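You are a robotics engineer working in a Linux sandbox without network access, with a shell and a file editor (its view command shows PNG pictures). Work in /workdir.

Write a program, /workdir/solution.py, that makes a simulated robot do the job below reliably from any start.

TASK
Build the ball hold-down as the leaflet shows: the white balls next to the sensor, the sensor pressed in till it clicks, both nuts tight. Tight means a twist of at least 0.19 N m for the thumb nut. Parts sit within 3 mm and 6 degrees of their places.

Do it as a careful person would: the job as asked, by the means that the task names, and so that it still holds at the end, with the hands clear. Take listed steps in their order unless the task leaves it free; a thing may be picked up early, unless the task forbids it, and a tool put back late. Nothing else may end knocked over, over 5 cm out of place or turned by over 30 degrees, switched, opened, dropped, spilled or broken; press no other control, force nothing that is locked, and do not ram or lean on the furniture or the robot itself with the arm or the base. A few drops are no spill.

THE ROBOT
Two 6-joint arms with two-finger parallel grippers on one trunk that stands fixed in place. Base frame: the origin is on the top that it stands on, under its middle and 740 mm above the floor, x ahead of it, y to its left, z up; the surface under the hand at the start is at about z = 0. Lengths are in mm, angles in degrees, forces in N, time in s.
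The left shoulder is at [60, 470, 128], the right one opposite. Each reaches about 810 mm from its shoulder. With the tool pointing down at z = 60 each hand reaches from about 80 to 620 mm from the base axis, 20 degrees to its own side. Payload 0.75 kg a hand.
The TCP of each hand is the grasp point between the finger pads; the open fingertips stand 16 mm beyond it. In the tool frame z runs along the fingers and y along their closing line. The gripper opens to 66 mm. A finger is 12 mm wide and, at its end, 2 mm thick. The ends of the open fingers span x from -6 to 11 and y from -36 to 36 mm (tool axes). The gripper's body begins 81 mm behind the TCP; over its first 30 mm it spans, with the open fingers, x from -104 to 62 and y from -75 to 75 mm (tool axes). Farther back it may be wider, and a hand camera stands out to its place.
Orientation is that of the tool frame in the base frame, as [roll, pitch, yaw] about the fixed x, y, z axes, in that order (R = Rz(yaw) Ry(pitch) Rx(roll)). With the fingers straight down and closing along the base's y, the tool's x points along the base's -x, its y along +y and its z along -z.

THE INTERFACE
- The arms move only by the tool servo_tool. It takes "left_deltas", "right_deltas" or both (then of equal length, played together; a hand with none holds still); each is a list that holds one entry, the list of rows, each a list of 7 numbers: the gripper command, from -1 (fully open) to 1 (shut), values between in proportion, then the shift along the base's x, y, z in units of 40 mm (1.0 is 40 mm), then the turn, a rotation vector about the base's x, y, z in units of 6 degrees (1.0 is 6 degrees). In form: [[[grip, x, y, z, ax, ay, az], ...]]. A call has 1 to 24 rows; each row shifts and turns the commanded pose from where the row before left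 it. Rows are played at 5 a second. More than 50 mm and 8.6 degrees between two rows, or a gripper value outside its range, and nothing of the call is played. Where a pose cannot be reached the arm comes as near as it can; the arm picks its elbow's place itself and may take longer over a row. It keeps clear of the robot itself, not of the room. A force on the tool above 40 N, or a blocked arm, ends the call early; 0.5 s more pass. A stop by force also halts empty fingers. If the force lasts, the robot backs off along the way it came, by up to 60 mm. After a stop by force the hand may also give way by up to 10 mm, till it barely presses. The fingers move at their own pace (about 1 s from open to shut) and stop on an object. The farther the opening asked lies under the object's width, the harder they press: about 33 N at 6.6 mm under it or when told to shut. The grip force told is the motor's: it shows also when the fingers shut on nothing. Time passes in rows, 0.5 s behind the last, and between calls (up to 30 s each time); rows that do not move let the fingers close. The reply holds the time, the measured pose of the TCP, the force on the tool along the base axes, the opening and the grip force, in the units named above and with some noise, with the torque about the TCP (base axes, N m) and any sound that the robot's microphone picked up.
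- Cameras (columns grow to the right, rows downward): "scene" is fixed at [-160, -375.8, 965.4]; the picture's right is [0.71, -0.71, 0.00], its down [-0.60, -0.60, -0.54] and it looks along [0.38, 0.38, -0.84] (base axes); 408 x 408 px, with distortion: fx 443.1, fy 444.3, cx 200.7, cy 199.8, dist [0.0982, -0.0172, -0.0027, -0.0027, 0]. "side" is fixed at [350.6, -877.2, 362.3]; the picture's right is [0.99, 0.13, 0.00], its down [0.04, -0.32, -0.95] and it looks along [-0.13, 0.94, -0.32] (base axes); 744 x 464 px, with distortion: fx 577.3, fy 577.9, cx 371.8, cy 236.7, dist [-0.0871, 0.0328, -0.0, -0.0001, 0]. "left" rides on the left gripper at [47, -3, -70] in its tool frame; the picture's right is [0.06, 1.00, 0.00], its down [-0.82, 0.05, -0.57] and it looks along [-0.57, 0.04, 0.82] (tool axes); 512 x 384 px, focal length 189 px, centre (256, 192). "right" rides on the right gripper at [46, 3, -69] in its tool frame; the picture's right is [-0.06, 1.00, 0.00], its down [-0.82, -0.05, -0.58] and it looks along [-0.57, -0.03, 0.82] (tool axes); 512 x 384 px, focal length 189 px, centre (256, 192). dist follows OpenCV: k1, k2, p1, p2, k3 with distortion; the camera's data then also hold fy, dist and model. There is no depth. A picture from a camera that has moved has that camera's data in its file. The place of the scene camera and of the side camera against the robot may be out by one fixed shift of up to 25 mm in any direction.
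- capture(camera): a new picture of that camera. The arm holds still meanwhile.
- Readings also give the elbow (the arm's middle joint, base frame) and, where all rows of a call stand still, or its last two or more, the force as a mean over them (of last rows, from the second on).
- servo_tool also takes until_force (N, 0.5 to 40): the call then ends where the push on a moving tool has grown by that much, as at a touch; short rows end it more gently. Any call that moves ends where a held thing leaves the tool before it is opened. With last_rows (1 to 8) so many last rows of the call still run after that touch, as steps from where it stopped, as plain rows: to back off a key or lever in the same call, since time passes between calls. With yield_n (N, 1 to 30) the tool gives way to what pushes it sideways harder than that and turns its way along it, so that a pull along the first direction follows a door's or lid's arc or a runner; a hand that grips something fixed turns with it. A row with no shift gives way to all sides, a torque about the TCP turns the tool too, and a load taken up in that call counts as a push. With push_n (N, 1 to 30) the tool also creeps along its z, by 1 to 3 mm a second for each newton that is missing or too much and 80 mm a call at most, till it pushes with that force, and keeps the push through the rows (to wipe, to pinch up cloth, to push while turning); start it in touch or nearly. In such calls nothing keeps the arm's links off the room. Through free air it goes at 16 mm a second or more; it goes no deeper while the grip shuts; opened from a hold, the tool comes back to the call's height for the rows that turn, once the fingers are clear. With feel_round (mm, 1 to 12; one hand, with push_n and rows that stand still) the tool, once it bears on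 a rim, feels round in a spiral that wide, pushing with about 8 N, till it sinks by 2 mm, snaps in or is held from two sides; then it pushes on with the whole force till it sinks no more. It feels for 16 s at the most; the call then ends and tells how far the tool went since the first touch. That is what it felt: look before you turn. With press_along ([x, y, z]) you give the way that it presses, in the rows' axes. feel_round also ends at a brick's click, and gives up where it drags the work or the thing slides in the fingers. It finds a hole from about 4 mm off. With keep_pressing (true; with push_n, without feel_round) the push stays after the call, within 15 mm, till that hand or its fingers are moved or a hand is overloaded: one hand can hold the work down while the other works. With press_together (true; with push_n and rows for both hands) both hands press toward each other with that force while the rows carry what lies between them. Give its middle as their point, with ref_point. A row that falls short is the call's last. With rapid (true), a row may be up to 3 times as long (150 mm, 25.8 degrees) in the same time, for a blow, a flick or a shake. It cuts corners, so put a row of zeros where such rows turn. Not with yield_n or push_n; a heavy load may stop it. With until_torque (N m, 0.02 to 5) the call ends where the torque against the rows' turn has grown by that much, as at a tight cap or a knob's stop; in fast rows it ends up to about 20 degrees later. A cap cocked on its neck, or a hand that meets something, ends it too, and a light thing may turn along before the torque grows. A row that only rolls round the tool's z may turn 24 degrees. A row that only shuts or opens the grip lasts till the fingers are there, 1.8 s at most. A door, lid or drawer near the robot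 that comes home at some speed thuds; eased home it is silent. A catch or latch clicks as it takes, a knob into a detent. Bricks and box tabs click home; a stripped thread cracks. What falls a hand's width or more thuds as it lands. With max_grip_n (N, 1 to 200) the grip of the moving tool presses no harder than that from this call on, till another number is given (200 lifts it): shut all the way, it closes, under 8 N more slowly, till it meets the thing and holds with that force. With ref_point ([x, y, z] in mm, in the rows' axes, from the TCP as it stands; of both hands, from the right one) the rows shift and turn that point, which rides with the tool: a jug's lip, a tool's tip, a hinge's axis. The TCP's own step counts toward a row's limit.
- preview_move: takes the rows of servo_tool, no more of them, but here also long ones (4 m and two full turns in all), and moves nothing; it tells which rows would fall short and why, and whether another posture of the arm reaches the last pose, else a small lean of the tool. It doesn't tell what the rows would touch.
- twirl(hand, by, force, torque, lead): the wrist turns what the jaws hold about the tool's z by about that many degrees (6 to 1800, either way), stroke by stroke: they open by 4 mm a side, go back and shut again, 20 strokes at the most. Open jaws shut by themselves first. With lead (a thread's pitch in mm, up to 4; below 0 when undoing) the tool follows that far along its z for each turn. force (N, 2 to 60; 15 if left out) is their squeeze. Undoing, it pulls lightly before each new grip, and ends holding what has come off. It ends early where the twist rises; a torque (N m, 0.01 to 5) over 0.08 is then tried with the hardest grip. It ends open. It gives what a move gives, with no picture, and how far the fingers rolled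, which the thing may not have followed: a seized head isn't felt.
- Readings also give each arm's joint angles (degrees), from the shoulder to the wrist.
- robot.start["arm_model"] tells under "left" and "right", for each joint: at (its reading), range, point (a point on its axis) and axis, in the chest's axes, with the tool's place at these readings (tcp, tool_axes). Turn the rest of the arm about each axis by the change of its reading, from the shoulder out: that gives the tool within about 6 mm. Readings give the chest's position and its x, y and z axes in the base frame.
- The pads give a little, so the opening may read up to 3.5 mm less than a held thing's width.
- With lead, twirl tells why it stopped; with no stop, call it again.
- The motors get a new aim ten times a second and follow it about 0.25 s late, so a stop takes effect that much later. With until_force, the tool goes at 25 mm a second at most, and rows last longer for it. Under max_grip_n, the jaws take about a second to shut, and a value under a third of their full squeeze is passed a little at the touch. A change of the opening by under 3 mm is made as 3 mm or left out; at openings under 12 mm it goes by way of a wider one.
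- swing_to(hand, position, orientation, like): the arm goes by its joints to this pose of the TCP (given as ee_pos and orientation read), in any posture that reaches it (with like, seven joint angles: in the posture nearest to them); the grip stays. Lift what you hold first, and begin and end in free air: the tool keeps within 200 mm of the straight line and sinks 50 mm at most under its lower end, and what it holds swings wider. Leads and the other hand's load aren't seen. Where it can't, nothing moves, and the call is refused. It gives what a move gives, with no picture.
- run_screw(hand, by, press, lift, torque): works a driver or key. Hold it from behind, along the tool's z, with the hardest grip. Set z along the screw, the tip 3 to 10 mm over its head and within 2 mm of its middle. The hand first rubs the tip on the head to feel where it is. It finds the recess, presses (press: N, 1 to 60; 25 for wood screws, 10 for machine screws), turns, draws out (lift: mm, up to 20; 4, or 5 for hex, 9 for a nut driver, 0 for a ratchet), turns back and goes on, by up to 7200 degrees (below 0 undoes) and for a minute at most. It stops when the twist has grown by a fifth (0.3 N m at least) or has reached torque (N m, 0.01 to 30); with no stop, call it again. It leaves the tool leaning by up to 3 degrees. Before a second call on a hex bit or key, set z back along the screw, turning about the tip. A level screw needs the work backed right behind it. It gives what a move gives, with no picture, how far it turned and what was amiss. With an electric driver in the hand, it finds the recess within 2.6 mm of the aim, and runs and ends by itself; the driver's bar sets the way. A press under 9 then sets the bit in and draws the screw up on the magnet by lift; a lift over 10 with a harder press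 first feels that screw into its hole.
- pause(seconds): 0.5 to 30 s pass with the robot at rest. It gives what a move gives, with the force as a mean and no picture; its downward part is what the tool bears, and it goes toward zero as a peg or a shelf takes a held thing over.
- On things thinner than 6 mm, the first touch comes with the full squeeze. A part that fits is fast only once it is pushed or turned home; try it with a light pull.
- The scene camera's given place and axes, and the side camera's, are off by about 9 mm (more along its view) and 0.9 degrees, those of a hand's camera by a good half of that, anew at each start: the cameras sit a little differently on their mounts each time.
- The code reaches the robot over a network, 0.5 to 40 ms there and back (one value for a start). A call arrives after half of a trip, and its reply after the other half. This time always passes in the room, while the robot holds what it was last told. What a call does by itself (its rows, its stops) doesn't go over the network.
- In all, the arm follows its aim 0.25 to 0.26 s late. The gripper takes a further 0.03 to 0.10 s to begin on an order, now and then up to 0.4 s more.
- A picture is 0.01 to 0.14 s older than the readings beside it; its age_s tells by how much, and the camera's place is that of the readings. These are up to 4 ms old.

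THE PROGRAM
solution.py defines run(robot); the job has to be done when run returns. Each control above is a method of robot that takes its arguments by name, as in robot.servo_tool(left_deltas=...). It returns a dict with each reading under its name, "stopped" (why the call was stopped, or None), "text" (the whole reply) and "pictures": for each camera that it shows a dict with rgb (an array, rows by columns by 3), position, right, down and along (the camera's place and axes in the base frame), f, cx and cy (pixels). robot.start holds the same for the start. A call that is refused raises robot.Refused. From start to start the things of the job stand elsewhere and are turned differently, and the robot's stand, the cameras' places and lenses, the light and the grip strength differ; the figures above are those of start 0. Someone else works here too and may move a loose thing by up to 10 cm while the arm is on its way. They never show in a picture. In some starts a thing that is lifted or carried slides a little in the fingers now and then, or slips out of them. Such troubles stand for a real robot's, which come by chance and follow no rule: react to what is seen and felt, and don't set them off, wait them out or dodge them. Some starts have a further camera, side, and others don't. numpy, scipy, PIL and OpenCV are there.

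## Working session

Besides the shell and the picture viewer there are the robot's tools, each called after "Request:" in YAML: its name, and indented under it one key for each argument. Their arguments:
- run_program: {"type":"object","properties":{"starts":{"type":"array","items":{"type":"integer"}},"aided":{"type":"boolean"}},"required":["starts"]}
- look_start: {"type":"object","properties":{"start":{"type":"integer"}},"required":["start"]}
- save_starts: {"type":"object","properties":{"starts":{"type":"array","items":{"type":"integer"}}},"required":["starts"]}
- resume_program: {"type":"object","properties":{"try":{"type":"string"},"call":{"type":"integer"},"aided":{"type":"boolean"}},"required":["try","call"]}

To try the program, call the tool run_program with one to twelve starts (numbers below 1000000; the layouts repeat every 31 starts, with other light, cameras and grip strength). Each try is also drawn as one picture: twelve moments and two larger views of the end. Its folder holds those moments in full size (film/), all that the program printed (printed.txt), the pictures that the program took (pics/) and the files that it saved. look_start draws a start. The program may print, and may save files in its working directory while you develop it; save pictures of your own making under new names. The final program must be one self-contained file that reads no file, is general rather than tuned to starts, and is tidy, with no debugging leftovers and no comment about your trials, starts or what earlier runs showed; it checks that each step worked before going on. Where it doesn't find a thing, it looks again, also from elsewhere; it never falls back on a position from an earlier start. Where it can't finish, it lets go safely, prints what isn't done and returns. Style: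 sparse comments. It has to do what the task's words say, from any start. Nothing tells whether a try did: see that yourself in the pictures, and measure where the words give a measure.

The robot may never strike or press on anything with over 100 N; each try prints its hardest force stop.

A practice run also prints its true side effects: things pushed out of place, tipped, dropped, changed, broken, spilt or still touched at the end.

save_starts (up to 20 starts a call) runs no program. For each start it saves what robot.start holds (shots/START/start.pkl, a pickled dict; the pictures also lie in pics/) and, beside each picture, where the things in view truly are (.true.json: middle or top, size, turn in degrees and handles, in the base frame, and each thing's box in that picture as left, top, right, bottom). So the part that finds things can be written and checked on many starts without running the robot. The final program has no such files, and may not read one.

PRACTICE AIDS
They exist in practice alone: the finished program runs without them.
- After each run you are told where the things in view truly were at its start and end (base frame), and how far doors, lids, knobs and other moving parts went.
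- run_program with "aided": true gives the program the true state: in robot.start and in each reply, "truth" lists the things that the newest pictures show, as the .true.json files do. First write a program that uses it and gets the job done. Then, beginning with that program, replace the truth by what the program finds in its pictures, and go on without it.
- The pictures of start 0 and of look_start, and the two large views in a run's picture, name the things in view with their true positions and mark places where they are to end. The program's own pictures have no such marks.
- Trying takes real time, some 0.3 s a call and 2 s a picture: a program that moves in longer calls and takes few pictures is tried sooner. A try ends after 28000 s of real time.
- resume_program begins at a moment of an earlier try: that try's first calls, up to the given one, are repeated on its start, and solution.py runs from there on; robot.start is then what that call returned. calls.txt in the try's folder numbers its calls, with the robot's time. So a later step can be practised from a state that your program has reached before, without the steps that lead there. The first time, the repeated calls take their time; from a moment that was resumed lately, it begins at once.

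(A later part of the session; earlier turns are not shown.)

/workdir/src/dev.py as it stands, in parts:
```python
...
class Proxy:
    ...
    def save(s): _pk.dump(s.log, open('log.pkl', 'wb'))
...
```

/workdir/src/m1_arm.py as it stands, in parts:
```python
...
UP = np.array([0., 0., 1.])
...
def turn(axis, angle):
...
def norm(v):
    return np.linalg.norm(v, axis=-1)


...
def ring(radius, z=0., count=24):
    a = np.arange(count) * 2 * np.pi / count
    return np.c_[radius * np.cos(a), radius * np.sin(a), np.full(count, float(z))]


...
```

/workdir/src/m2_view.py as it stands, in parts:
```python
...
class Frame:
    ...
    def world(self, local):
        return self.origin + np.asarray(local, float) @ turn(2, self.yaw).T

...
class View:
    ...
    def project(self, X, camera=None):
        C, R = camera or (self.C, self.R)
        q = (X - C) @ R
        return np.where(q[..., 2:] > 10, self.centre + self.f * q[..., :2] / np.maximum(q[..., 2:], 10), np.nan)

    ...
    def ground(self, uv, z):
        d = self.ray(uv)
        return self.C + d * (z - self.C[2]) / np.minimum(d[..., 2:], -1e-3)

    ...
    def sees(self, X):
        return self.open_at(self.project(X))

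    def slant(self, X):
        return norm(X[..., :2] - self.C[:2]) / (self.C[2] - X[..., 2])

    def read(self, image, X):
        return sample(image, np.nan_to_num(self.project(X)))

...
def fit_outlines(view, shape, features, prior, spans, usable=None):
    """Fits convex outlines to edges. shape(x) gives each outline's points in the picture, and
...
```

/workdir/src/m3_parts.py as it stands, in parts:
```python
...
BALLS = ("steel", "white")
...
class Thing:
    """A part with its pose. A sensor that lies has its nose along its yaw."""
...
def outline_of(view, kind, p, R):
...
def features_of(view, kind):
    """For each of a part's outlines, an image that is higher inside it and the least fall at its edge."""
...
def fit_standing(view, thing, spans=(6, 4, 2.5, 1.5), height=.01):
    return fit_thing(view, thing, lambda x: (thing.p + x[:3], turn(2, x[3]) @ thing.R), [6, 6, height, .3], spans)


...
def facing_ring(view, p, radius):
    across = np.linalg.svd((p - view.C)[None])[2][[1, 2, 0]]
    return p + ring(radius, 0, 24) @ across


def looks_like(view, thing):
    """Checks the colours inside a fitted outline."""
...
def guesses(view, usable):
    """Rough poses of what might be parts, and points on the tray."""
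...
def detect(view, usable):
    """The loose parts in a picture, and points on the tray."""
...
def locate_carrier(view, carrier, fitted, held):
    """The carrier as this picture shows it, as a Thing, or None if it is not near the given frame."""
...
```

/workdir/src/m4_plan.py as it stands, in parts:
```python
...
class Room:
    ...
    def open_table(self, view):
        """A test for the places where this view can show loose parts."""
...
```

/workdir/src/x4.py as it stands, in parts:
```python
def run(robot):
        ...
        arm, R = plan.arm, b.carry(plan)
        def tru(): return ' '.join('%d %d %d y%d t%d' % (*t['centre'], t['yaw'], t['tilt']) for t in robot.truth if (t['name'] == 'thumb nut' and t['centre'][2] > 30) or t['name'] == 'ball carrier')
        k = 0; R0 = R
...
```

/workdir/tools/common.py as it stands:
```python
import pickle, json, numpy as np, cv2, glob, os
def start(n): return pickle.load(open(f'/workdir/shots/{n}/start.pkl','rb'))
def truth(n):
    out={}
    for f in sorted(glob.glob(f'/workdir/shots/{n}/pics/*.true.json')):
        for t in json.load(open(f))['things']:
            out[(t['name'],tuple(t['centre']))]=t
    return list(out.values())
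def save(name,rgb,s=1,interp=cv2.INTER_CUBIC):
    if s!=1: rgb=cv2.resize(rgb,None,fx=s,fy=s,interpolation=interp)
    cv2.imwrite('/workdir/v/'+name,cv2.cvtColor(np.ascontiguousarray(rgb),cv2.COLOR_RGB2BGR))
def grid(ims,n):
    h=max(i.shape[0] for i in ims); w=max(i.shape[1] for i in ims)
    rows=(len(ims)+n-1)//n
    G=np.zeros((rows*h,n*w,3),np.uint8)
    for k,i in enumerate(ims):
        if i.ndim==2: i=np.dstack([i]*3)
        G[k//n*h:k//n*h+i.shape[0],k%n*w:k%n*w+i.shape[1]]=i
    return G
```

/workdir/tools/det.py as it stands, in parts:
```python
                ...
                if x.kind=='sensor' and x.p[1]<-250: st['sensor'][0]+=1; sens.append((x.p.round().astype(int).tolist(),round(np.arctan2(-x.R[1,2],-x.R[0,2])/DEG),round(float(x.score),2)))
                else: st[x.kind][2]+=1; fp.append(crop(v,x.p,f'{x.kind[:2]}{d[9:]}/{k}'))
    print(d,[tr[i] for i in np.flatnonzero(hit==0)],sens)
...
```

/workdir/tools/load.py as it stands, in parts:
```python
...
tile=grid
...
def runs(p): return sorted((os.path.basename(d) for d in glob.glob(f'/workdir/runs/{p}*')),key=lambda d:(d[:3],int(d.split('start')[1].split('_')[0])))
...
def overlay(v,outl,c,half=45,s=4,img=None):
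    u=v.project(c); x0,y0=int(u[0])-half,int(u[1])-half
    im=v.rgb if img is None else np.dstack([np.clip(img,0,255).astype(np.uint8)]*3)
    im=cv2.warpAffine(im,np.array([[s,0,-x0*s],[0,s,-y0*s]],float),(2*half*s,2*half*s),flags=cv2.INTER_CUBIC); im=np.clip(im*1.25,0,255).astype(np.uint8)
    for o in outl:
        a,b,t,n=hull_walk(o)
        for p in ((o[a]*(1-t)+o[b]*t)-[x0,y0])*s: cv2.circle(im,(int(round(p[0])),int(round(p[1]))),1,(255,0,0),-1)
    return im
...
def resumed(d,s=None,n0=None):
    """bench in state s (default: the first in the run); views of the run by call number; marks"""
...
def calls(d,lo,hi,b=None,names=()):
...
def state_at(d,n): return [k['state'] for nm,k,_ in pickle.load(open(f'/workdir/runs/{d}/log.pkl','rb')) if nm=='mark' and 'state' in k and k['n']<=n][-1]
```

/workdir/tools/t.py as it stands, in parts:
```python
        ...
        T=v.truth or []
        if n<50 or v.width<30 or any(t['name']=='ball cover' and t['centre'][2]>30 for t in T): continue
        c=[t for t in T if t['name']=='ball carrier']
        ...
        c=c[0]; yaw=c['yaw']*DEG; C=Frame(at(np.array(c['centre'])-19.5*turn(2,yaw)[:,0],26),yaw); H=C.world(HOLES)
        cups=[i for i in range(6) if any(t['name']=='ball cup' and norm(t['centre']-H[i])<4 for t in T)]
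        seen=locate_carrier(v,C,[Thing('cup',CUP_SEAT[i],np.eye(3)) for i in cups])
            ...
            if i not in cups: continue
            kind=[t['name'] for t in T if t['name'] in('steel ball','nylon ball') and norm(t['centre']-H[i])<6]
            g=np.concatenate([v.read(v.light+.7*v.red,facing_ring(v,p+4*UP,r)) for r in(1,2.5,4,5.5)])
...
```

View /workdir/v/a.png

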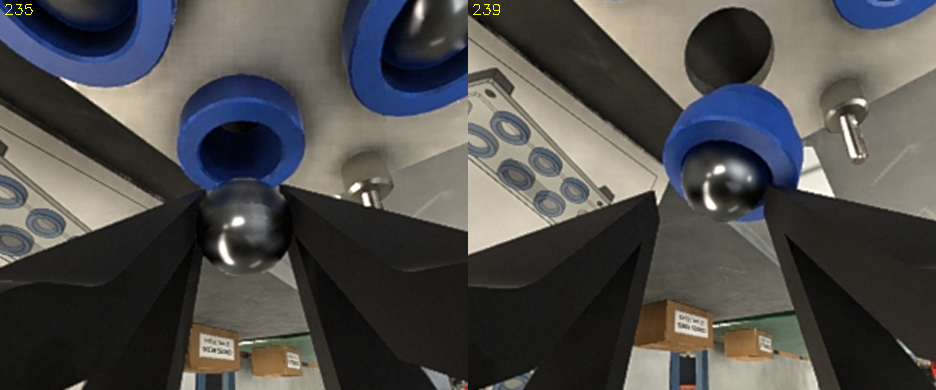

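```bash
cd /workdir/tools; cat > a.py <<'E'
from load import *
d='033_start2'; b=resumed(d); calls(d,266,272,b); calls(d,193,196,b)
ims=[]
v=b.V[272]; m=[m for m in b.marks if m['n']==272 and m['tag']=='close'][0]; t=Thing('sensor',m['p'],np.eye(3))
ims.append(overlay(v,outline_of(v,'sensor',t.p,t.R),t.p,40,6))
print([ (np.round(v.read(i,facing_ring(v,t.p,r)),2)) for i in (v.light,) for r in (4,7,9)])
v=b.V[194]; ims.append(cv2.resize(v.rgb[:384,64:448],(480,480)))
d='033_start0'; b=resumed(d,state_at(d,352)); calls(d,349,360,b)
for n in (352,359,360,358):
  if n in b.V:
    v=b.V[n]; c=locate_carrier(v,b.room.carrier,b.room.fitted+[Thing('cover',29*UP,np.eye(3))],None); print(c and c.p)
    t=Thing('cover',b.room.carrier.world(29*UP),turn(2,b.room.carrier.yaw)); f,fit=fit_standing(v,t,(8,5,3,2,1.5),2.5); print(f.p-t.p,fit.matched,fit.seen,fit.total)
    ims.append(overlay(v,outline_of(v,'cover',f.p,f.R),t.p,120,2))
save('a.png',tile(ims,4))
import collections
Z=collections.defaultdict(list)
for d in runs('033'):
    for m in resumed(d).marks:
        if m['tag']=='close': Z[m['kind'],bool(m['upright']),round(m['was'][2])].append((round(float(m['p'][2]),1)))
for k,v in Z.items(): print(k,v)
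E
python a.py
```

```text
266 r 20 tips [ 379.2 -418.6   75.6] tilt 54 F [-3.2, 0.8, -0.3] w 24.5  
267 r 4 tips [ 377.2 -417.7   33.7] tilt 55 F [0.3, -1.2, -0.1] w 24.5  
268 r 5 tips [ 377.2 -417.4   22.3] tilt 55 F [1.0, -1.2, 3.5] w 24.5  
269 r 1 tips [ 377.4 -417.2   21.6] tilt 55 F [0.1, 0.3, 1.5] w 39.4  
270 r 5 tips [ 377.8 -417.7   73.5] tilt 55 F [0.1, -0.5, -1.8] w 39.4  
271 r 24 tips [ 378.6 -420.    70. ] tilt 19 F [0.2, -0.6, -0.1] w 66.0  
272 capture right
      tag=close kind=sensor upright=True p=[ 378.46 -417.22   26.  ] was=[ 380. -420.   28.] support=1.0
193 r 4 tips [252.4 -58.4  89.5] tilt 0 F [0.0, 0.0, -2.3] w 32.0  
194 capture right
      tag=plate x=[ 0.35 -0.15 -0.65 -0.   -0.   -0.  ] support=0.89 matched=[196.  19.  55.   0.  40.   0.  42.  67.] seen=[207  30  65   0  53   0  44  71]
      tag=sits kind=steel middle=0.1 bright=0.11
195 r 2 tips [253.5 -57.4  90.3] tilt 0 F [0.3, 1.3, -0.7] w 32.0  
196 r 1 tips [253.6 -57.3  90.4] tilt 0 F [-0.2, 0.2, -0.1] w 66.0  
[array([1.7 , 1.34, 0.64, 0.7 , 0.7 , 0.7 , 0.7 , 0.7 , 0.7 , 0.69, 0.89, 1.67, 1.66, 1.66, 1.65, 1.66, 1.65, 1.65, 1.66, 1.66, 1.68, 1.65, 1.66, 1.66], dtype=float32), array([1.65, 1.66, 1.07, 0.68, 0.69, 0.67, 0.67, 0.68, 0.69, 0.69, 1.71, 1.66, 1.68, 1.65, 1.78, 1.82, 1.74, 1.61, 1.53, 1.58, 1.62, 1.56, 1.66, 1.67], dtype=float32), array([1.68, 1.67, 1.67, 1.11, 0.63, 0.66, 0.65, 0.64, 0.68, 1.65, 1.65, 1.67, 1.67, 1.98, 1.85, 1.57, 1.49, 1.49, 1.47, 1.38, 1.19, 1.12, 1.46, 1.62], dtype=float32)]
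349 l 4 tips [330.8  62.3  48.6] tilt 0 F [-0.3, 1.3, 2.1] w 13.3  
350 l 1 tips [331.2  62.3  48.2] tilt 1 F [0.0, 0.1, 0.8] w 26.1  
351 l 4 tips [332.7  60.4  88.9] tilt 1 F [1.6, -1.5, -0.1] w 26.1  
352 capture left
      tag=plate x=[-0.04  1.1   0.04  0.   -0.   -0.  ] support=0.8 matched=[143.  17.  25.] seen=[149  46  35]
      tag=sits kind=cover off=[ 0.23  6.64 14.3 ] support=0.67 exposure=0.4
353 l 2 tips [332.6  60.4  91.2] tilt 1 F [0.0, 0.1, -1.0] w 26.1  
354 l 1 tips [333.8  58.5  92.3] tilt 1 F [1.8, -2.4, -0.2] w 65.9  
355 l 8 tips [334.8  54.4 151. ] tilt 5 F [0.2, -0.1, -2.0] w 65.9  
356 capture left
357 l 2 tips [339.8  53.6 135. ] tilt 5 F [-0.9, -0.4, -0.1] w 65.9  
358 capture left
      tag=plate x=[-0.2  -1.15 -0.46  0.01  0.   -0.  ] support=0.76 matched=[176.   8.  28.  54.  44.  38.  33.  35.  11.] seen=[186  27  47  73  67  55  57  37  16]
      tag=plate x=[ 0.2   0.14 -0.09 -0.   -0.    0.  ] support=0.86 matched=[175.   9.  12.] seen=[185  27  17]
      tag=sits kind=cover off=[1.21 4.88 8.63] support=0.55 exposure=0.59
359 l 5 tips [402.5  92.2 152.8] tilt 5 F [-2.4, 3.3, -1.4] w 65.9  
360 capture left
[330.52  64.38  26.04]
[-0.05  7.08  7.92] [36. 62.] [101 150] [101 486]
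[330.56  62.89  26.48]
[-0.54 -0.97  2.11] [ 74. 103.] [ 79 151] [ 79 339]
[330.51  63.37  25.91]
[0.35 5.03 8.46] [  8. 146.] [ 84 186] [ 84 373]
('cup', True, 17) [14.8, 15.9, 16.5, 16.4, 16.2, 15.4, 16.0, 16.0, 16.7, 15.7, 16.9, 16.3, 16.3, 16.2, 16.3, 16.1, 16.9, 15.8, 16.6, 17.0, 15.9, 15.0, 16.0, 17.1, 15.6, 15.6, 16.5, 15.6, 15.4, 15.9, 15.6, 16.8, 16.9, 16.8, 17.0, 17.1]
('steel', True, 13) [5.5, 7.3, 6.6, 6.4, 6.3, 8.3, 5.6, 6.6, 8.3, 6.8]
('steel', True, 23) [10.9, 15.5, 14.3, 12.3, 13.3, 14.5, 13.8, 15.4, 14.0, 14.7, 14.5]
('white', True, 23) [25.1, 22.0, 22.2]
('sensor', False, 13) [6.2, 14.7, 11.1, 12.3]
('sensor', True, 28) [28.5, 26.0, 26.3, 26.3, 26.5, 26.1, 26.2, 26.2]
('cover', True, 16) [16.3]
('white', True, 13) [12.5, 12.8, 11.8]
```

View /workdir/v/a.png

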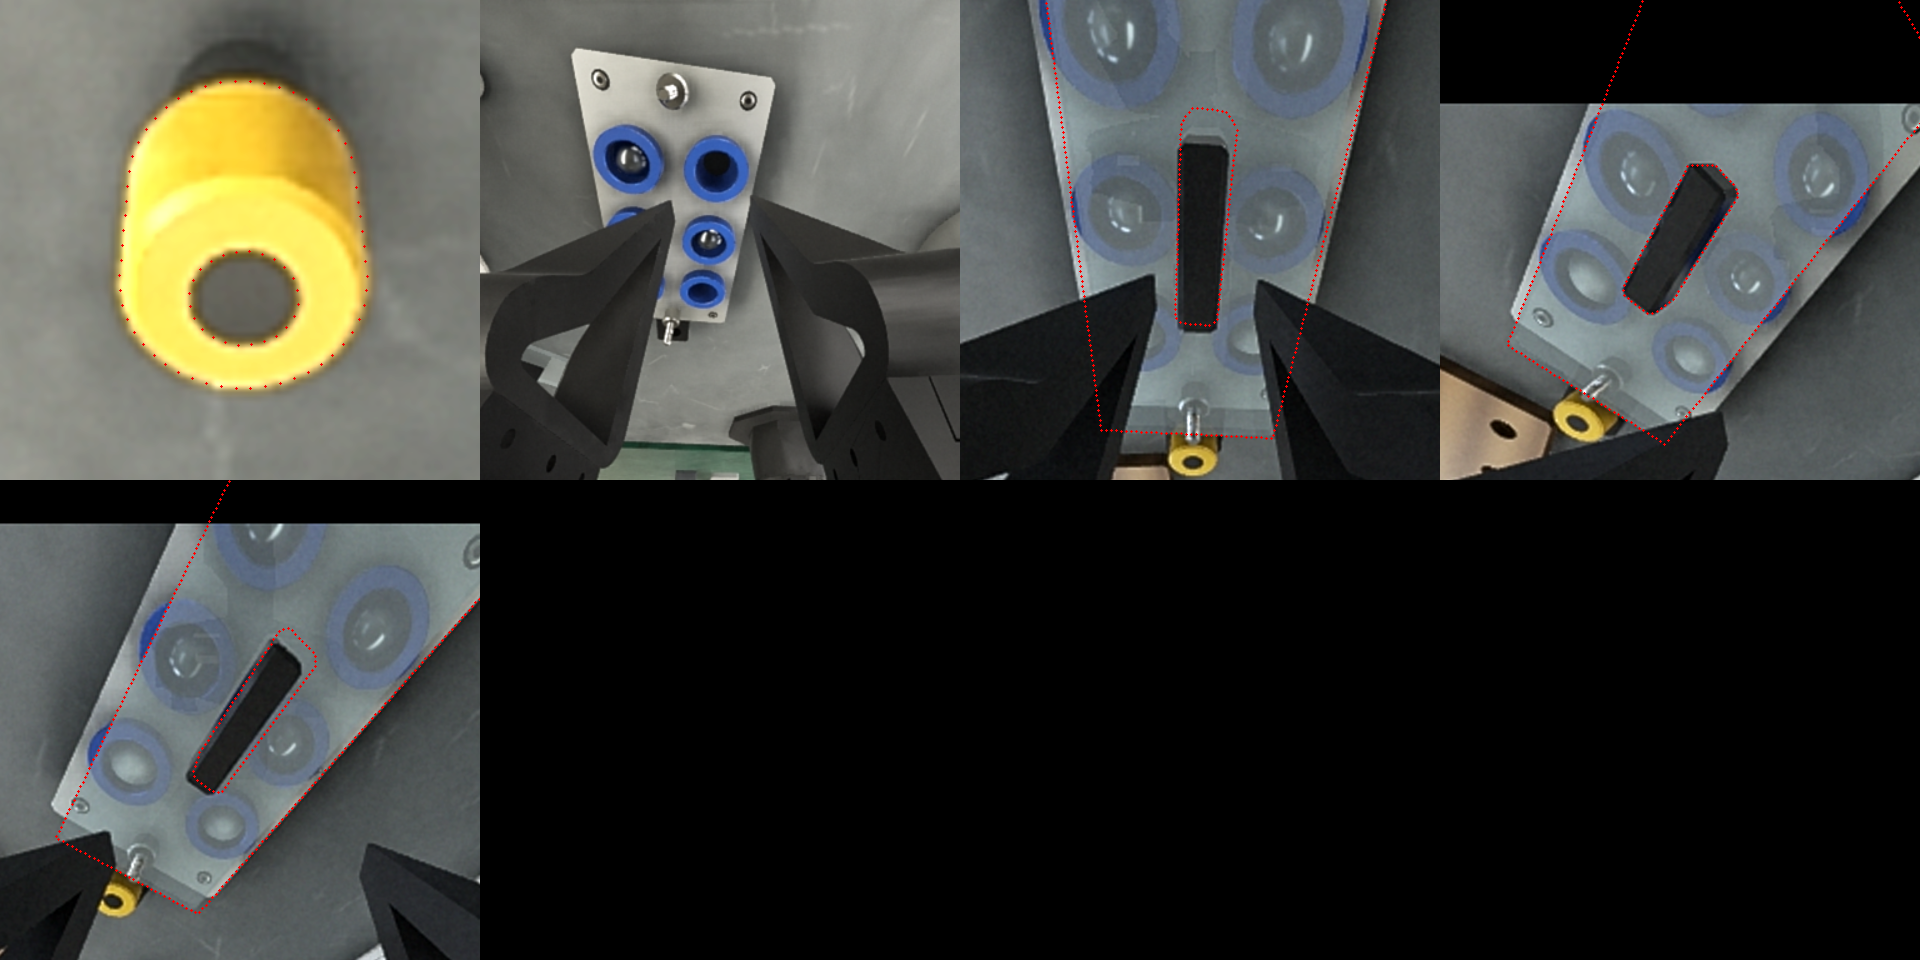

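```bash
cd /workdir/tools; cat > a.py <<'E'
from load import *
d='033_start2'; b=resumed(d); calls(d,183,200,b,('steel',))
v=b.V[272]; t=Thing('sensor',np.array([378.46,-417.22,26.]),np.eye(3)); print(v.read(v.warm,t.world(ring(8.5,9.8))))
d='033_start0'; b=resumed(d); 
for m in b.marks:
    if 'state' in m and 40<m['n']<262: print(m['n'],[(t['p'].round().tolist(),t['trust']) for t in m['state']['things'] if t['kind']=='steel'])
calls(d,150,158,b,('steel',))
E
python a.py
```

```text
183 capture right
      tag=close kind=steel upright=True p=[ 397.53 -147.01    5.62] was=[ 397.57 -148.4    13.  ] support=0.89
184 r 4 tips [ 397.9 -146.6   24.3] tilt 0 F [0.0, 0.2, 1.4] w 38.1   ([247.0, 2.0, 23.0], 4) ([395.0, -145.0, 13.0], 0) ([301.0, -52.0, 23.0], 12) ([302.0, 2.0, 23.0], 2)
185 r 3 tips [ 396.8 -146.4   -1.1] tilt 0 F [0.7, -0.5, 0.1] w 38.1   ([247.0, 2.0, 23.0], 4) ([395.0, -145.0, 13.0], 0) ([301.0, -52.0, 23.0], 12) ([302.0, 2.0, 23.0], 2)
186 r 1 tips [ 396.6 -146.8   -2.1] tilt 0 F [-0.1, 0.3, 7.9] w 23.1   ([247.0, 2.0, 23.0], 4) ([394.0, -145.0, 12.0], 1) ([301.0, -52.0, 23.0], 12) ([302.0, 2.0, 23.0], 2)
187 r 5 tips [ 398.4 -147.8   49.9] tilt 0 F [-0.7, -0.4, -2.1] w 23.1   ([247.0, 2.0, 23.0], 4) ([395.0, -145.0, 64.0], 1) ([301.0, -52.0, 23.0], 12) ([302.0, 2.0, 23.0], 2)
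      tag=fetched kind=steel arm=right place=[-54.  27.  -3.]
188 r 9 tips [250.7 -53.9  91. ] tilt 1 F [-0.7, -1.6, -0.1] w 23.1   ([247.0, 2.0, 23.0], 4) ([247.0, -53.0, 104.0], 2) ([301.0, -52.0, 23.0], 12) ([302.0, 2.0, 23.0], 2)
189 r 4 tips [249.8 -56.   52.9] tilt 0 F [0.0, -0.5, 0.0] w 23.1   ([247.0, 2.0, 23.0], 4) ([247.0, -55.0, 65.0], 1) ([301.0, -52.0, 23.0], 12) ([302.0, 2.0, 23.0], 2)
190 capture right
      tag=plate x=[-0.85  0.25 -0.56  0.   -0.   -0.  ] support=0.83 matched=[229.  11.  23.   0.  28.   0.  33.  49.] seen=[239  19  42   0  28   0  42  77]
      tag=hand x=[-3.77  0.13  1.38  0.    0.    0.  ] support=0.61
191 r 3 tips [250.6 -58.9  38.3] tilt 0 F [-1.3, -0.8, 0.0] w 23.1   ([247.0, 2.0, 23.0], 4) ([248.0, -58.0, 51.0], 1) ([301.0, -52.0, 23.0], 12) ([302.0, 2.0, 23.0], 2)
192 r 1 tips [251.4 -59.5  37.8] tilt 0 F [-1.0, 0.6, 0.9] w 32.0   ([247.0, 2.0, 23.0], 4) ([263.0, -184.0, 12.0], 157) ([301.0, -52.0, 23.0], 12) ([302.0, 2.0, 23.0], 2)
193 r 4 tips [252.4 -58.4  89.5] tilt 0 F [0.0, 0.0, -2.3] w 32.0   ([247.0, 2.0, 23.0], 4) ([266.0, -178.0, 13.0], 129) ([301.0, -52.0, 23.0], 12) ([302.0, 2.0, 23.0], 2)
194 capture right
      tag=plate x=[ 0.35 -0.15 -0.65 -0.   -0.   -0.  ] support=0.89 matched=[196.  19.  55.   0.  40.   0.  42.  67.] seen=[207  30  65   0  53   0  44  71]
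      tag=sits kind=steel middle=0.1 bright=0.11
195 r 2 tips [253.5 -57.4  90.3] tilt 0 F [0.3, 1.3, -0.7] w 32.0   ([247.0, 2.0, 23.0], 4) ([266.0, -178.0, 13.0], 129) ([301.0, -52.0, 23.0], 12) ([302.0, 2.0, 23.0], 2)
196 r 1 tips [253.6 -57.3  90.4] tilt 0 F [-0.2, 0.2, -0.1] w 66.0   ([247.0, 2.0, 23.0], 4) ([266.0, -178.0, 13.0], 129) ([301.0, -52.0, 23.0], 12) ([302.0, 2.0, 23.0], 2)
197 r 8 tips [259.1 -55.5 153.4] tilt 5 F [0.2, 1.2, -0.9] w 66.0   ([247.0, 2.0, 23.0], 4) ([266.0, -178.0, 13.0], 129) ([301.0, -52.0, 23.0], 12) ([302.0, 2.0, 23.0], 2)
198 capture right
199 r 4 tips [287.3   7.2 138.5] tilt 5 F [-1.9, -3.3, -2.1] w 66.0   ([247.0, 2.0, 23.0], 4) ([266.0, -178.0, 13.0], 129) ([301.0, -52.0, 23.0], 12) ([302.0, 2.0, 23.0], 2)
200 capture right
      tag=plate x=[ 0.71 -0.19 -0.7   0.01 -0.    0.  ] support=0.84 matched=[164.  20.  31.  38.  54.  40.  36.  63.] seen=[171  29  38  46  64  57  51  76]
      tag=plate x=[ 0.   -0.   -0.7   0.01 -0.    0.  ] support=0.84 matched=[164.  20.  31.  38.  54.  40.  36.  63.] seen=[171  29  38  46  64  57  51  76]
      tag=sits kind=steel middle=0.11 bright=0.12
[0.42 0.44 0.43 0.43 0.43 0.44 0.42 0.42 0.43 0.43 0.42 0.43 0.44 0.44 0.43 0.42 0.43 0.43 0.45 0.45 0.45 0.44 0.44 0.43]
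48 [([141.0, -163.0, 13.0], 3), ([181.0, -209.0, 13.0], 3), ([301.0, -240.0, 23.0], 3), ([267.0, -176.0, 23.0], 3)]
54 [([141.0, -163.0, 13.0], 3), ([181.0, -209.0, 13.0], 3), ([301.0, -240.0, 23.0], 3), ([267.0, -176.0, 23.0], 3)]
70 [([141.0, -163.0, 13.0], 3), ([181.0, -209.0, 13.0], 3), ([301.0, -240.0, 23.0], 3), ([267.0, -176.0, 23.0], 3)]
84 [([141.0, -163.0, 13.0], 3), ([181.0, -209.0, 13.0], 3), ([301.0, -240.0, 23.0], 3), ([267.0, -176.0, 23.0], 3)]
98 [([141.0, -163.0, 13.0], 3), ([181.0, -209.0, 13.0], 3), ([301.0, -240.0, 23.0], 3), ([267.0, -176.0, 23.0], 3)]
114 [([141.0, -163.0, 13.0], 3), ([181.0, -209.0, 13.0], 3), ([301.0, -240.0, 23.0], 3), ([267.0, -176.0, 23.0], 3)]
128 [([141.0, -163.0, 13.0], 3), ([181.0, -209.0, 13.0], 3), ([301.0, -240.0, 23.0], 3), ([267.0, -176.0, 23.0], 3)]
136 [([141.0, -163.0, 13.0], 3), ([181.0, -209.0, 13.0], 3), ([301.0, -240.0, 23.0], 3), ([267.0, -176.0, 23.0], 3)]
143 [([181.0, -209.0, 13.0], 2), ([301.0, -240.0, 23.0], 3), ([267.0, -178.0, 23.0], 3)]
176 [([181.0, -210.0, 13.0], 3)]
189 []
250 []
259 []
150 capture right
      tag=plate x=[-0.24  0.42 -0.35  0.01  0.   -0.  ] support=0.9 matched=[188.   0.  80.  32.  86.  37.  48.  62.] seen=[189   0  95  37  94  37  72  67]
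      tag=sits kind=steel middle=0.67 bright=0.93
151 r 11 tips [ 301.9 -239.    68.4] tilt 1 F [2.0, 1.7, 0.1] w 65.9   ([266.0, -180.0, 25.0], 0) ([358.0, 59.0, 23.0], 6) ([300.0, -245.0, 22.0], 0) ([178.0, -213.0, 13.0], 0)
152 capture right
      tag=close kind=steel upright=True p=[ 308.32 -241.44   10.87] was=[ 301.31 -240.13   23.  ] support=0.85
153 r 4 tips [ 308.7 -238.7   29.8] tilt 0 F [0.2, -0.4, 1.5] w 37.8   ([266.0, -180.0, 25.0], 0) ([358.0, 59.0, 23.0], 6) ([300.0, -245.0, 22.0], 0) ([178.0, -213.0, 13.0], 0)
154 r 3 tips [ 310.1 -239.2   11.8] tilt 0 F [-2.6, -3.4, 19.6] w 37.4   ([266.0, -179.0, 24.0], 0) ([358.0, 59.0, 23.0], 6) ([301.0, -245.0, 22.0], 0) ([178.0, -213.0, 13.0], 0)
155 r 2 tips [ 310.4 -238.9   11.9] tilt 1 F [-5.1, -3.4, 25.4] w 37.8   ([266.0, -179.0, 24.0], 0) ([358.0, 59.0, 23.0], 6) ([301.0, -245.0, 21.0], 0) ([178.0, -213.0, 13.0], 0)
156 r 2 tips [ 310.8 -238.8   11.7] tilt 1 F [-5.4, -3.1, 33.0] w 37.8   ([267.0, -179.0, 24.0], 0) ([358.0, 59.0, 23.0], 6) ([301.0, -245.0, 21.0], 0) ([178.0, -213.0, 13.0], 0)
157 r 2 tips [ 311.1 -238.5   11.9] tilt 1 F [-1.1, 0.1, 5.3] w 37.8  stopped in row 2 (right hand): the force on the tool passed its limit at 42 N (the readings are from after the stop); the commanded pose is now the measured one ([267.0, -179.0, 24.0], 0) ([358.0, 59.0, 23.0], 6) ([302.0, -244.0, 22.0], 0) ([178.0, -213.0, 13.0], 0)
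158 r 5 tips [ 309.4 -239.3   83.4] tilt 1 F [-1.0, -0.5, -1.3] w 37.8   ([267.0, -179.0, 25.0], 0) ([358.0, 59.0, 23.0], 6) ([302.0, -244.0, 22.0], 0) ([178.0, -213.0, 13.0], 0)
```

```bash
cd /workdir
cd tools; cat > det2.py <<'E'
from load import *
import collections,sys
NM={'ball cup':'cup','steel ball':'steel','nylon ball':'white','thumb nut':'nut','ball cover':'cover'}
st=collections.defaultdict(lambda:[0,0,0]); miss=[];fp=[]; why=collections.Counter()
def crop(v,c,txt):
    h=max(int(30*v.f/norm(c-v.C)),8); im=cv2.resize(overlay(v,[],c,h,3),(126,126)); cv2.putText(im,txt,(0,9),0,.36,(255,0,0)); return im
for d in sum((runs(p) for p in sys.argv[1].split(',')),[]):
    b=resumed(d); room=b.room
    for k,v in list(b.V.items())[:int(sys.argv[2])]:
        tr=[(NM[t['name']],np.array(t['centre'],float)) for t in v.truth if t['name'] in NM]
        if v.width<60: continue
        us=room.open_table(v); th,tray=detect(v,us); used=set()
        for i,(kind,c) in enumerate(tr):
            m=[(norm((v.ground(v.project(x.p),c[2]+(6 if kind=='cup' else 0))-c)[:2]),j) for j,x in enumerate(th) if x.kind==kind]; e,j=min(m,default=(99,0))
            if e<14: used.add(j); st[kind][0]+=1
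            elif v.sees(c+ring(18 if kind!='cover' else 32)).all() and v.slant(c)<1.1 and us(c):
                st[kind][1]+=1
                g=[x for x in guesses(v,us)[0] if x.kind==kind and norm((v.ground(v.project(x.p),c[2])-c)[:2])<16]
                t,f=fit_standing(v,Thing(kind,v.ground(v.project(g[0].p),c[2]) if g and kind in BALLS else g[0].p if g else c+6*UP*(kind=='cup'),np.eye(3)))
                w='G'*(not g)+'S'*bool(f.support<=.6)+'L'*(not looks_like(v,t)); why[kind,w]+=1
                miss.append(crop(v,c,f'{kind[:2]}{d[9:]}/{k} {w} {f.support:.1f}'))
        for j,x in enumerate(th):
            if j not in used:
                if x.kind=='sensor' and x.p[1]<-200: st['sensor'][0]+=1
                else: st[x.kind][2]+=1; fp.append(crop(v,x.p,f'{x.kind[:2]}{d[9:]}/{k}'))
print(dict(st),why)
save('a.png',tile(miss[:75]+[np.zeros((126,126,3),np.uint8)]*(-len(miss[:75])%15+0)+fp[:45],15))
E
time python det2.py 033 70
```

```text
{'steel': [118, 36, 0], 'white': [121, 1, 2], 'nut': [130, 1, 0], 'sensor': [19, 0, 0], 'cup': [251, 2, 0], 'cover': [13, 0, 0]} Counter({('steel', 'S'): 27, ('steel', ''): 5, ('steel', 'SL'): 2, ('steel', 'L'): 2, ('cup', 'S'): 2, ('nut', ''): 1, ('white', ''): 1})
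real	1m17.172s
user	1m15.351s
sys	0m2.279s
```

View /workdir/v/a.png

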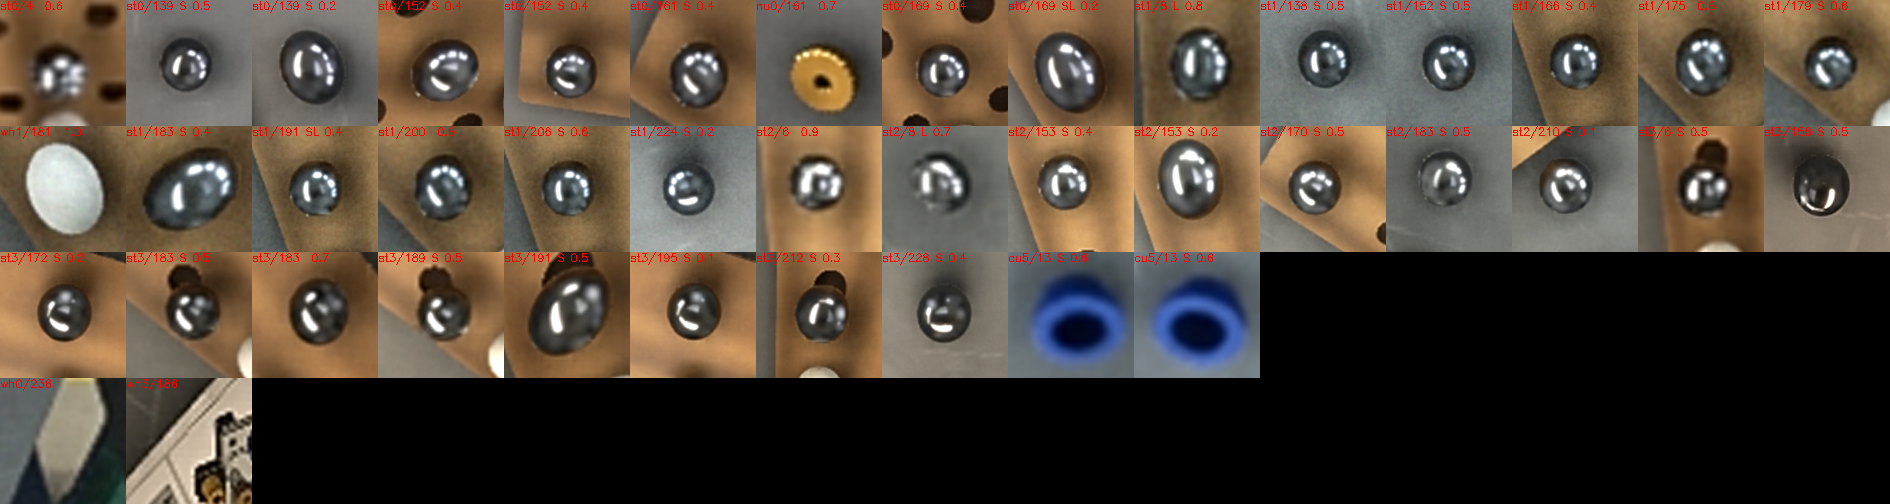

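```bash
cd /workdir/tools; cat > a.py <<'E'
from load import *
import collections
out=collections.defaultdict(list); ims=[]
for d in runs('033')+runs('032'):
    b=resumed(d)
    for k,v in list(b.V.items())[:90]:
        for t in v.truth:
            c=np.array(t['centre'],float)
            if t['name'] in('steel ball','nylon ball') and c[2]<26 and v.sees(c+ring(18)).all() and norm(c-v.C)<200 and v.slant(c)<1 and b.room.open_table(v)(c):
                kind='steel' if 'steel' in t['name'] else 'white'; c[2]=min(c[2],24.5) if c[2]>15 else 12.5
                def shape(x):
                    p=c+[x[0],x[1],0]; r=12+x[2]; dd=p-v.C; s=r*r/(dd@dd); ac=np.linalg.svd(dd[None])[2][[1,2,0]]
                    return [v.project(p-s*dd+ring(r*np.sqrt(1-s),0,48)@ac)]
                f=fit_outlines(v,shape,features_of(v,kind),[6,6,1],(8,5,3,2,1.5)); out[kind,c[2]>15].append((12+f.x[2],f.support))
                if kind=='steel' and norm(c-v.C)<130 and len(ims)<12: ims.append(overlay(v,shape(f.x),c,32,5))
for k,v in out.items(): print(k,len(v),np.percentile(v,[5,50,95],axis=0).T)
save('a.png',tile(ims,6))
E
python a.py
```

```text
('steel', np.False_) 17 [[ 8.48 11.95 12.15]
 [ 0.46  1.    1.  ]]
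('steel', np.True_) 19 [[10.38 11.76 11.95]
 [ 0.53  0.83  0.93]]
('white', np.True_) 14 [[12.36 12.52 12.62]
 [ 0.99  1.    1.  ]]
('white', np.False_) 11 [[12.42 12.5  12.61]
 [ 0.93  1.    1.  ]]
```

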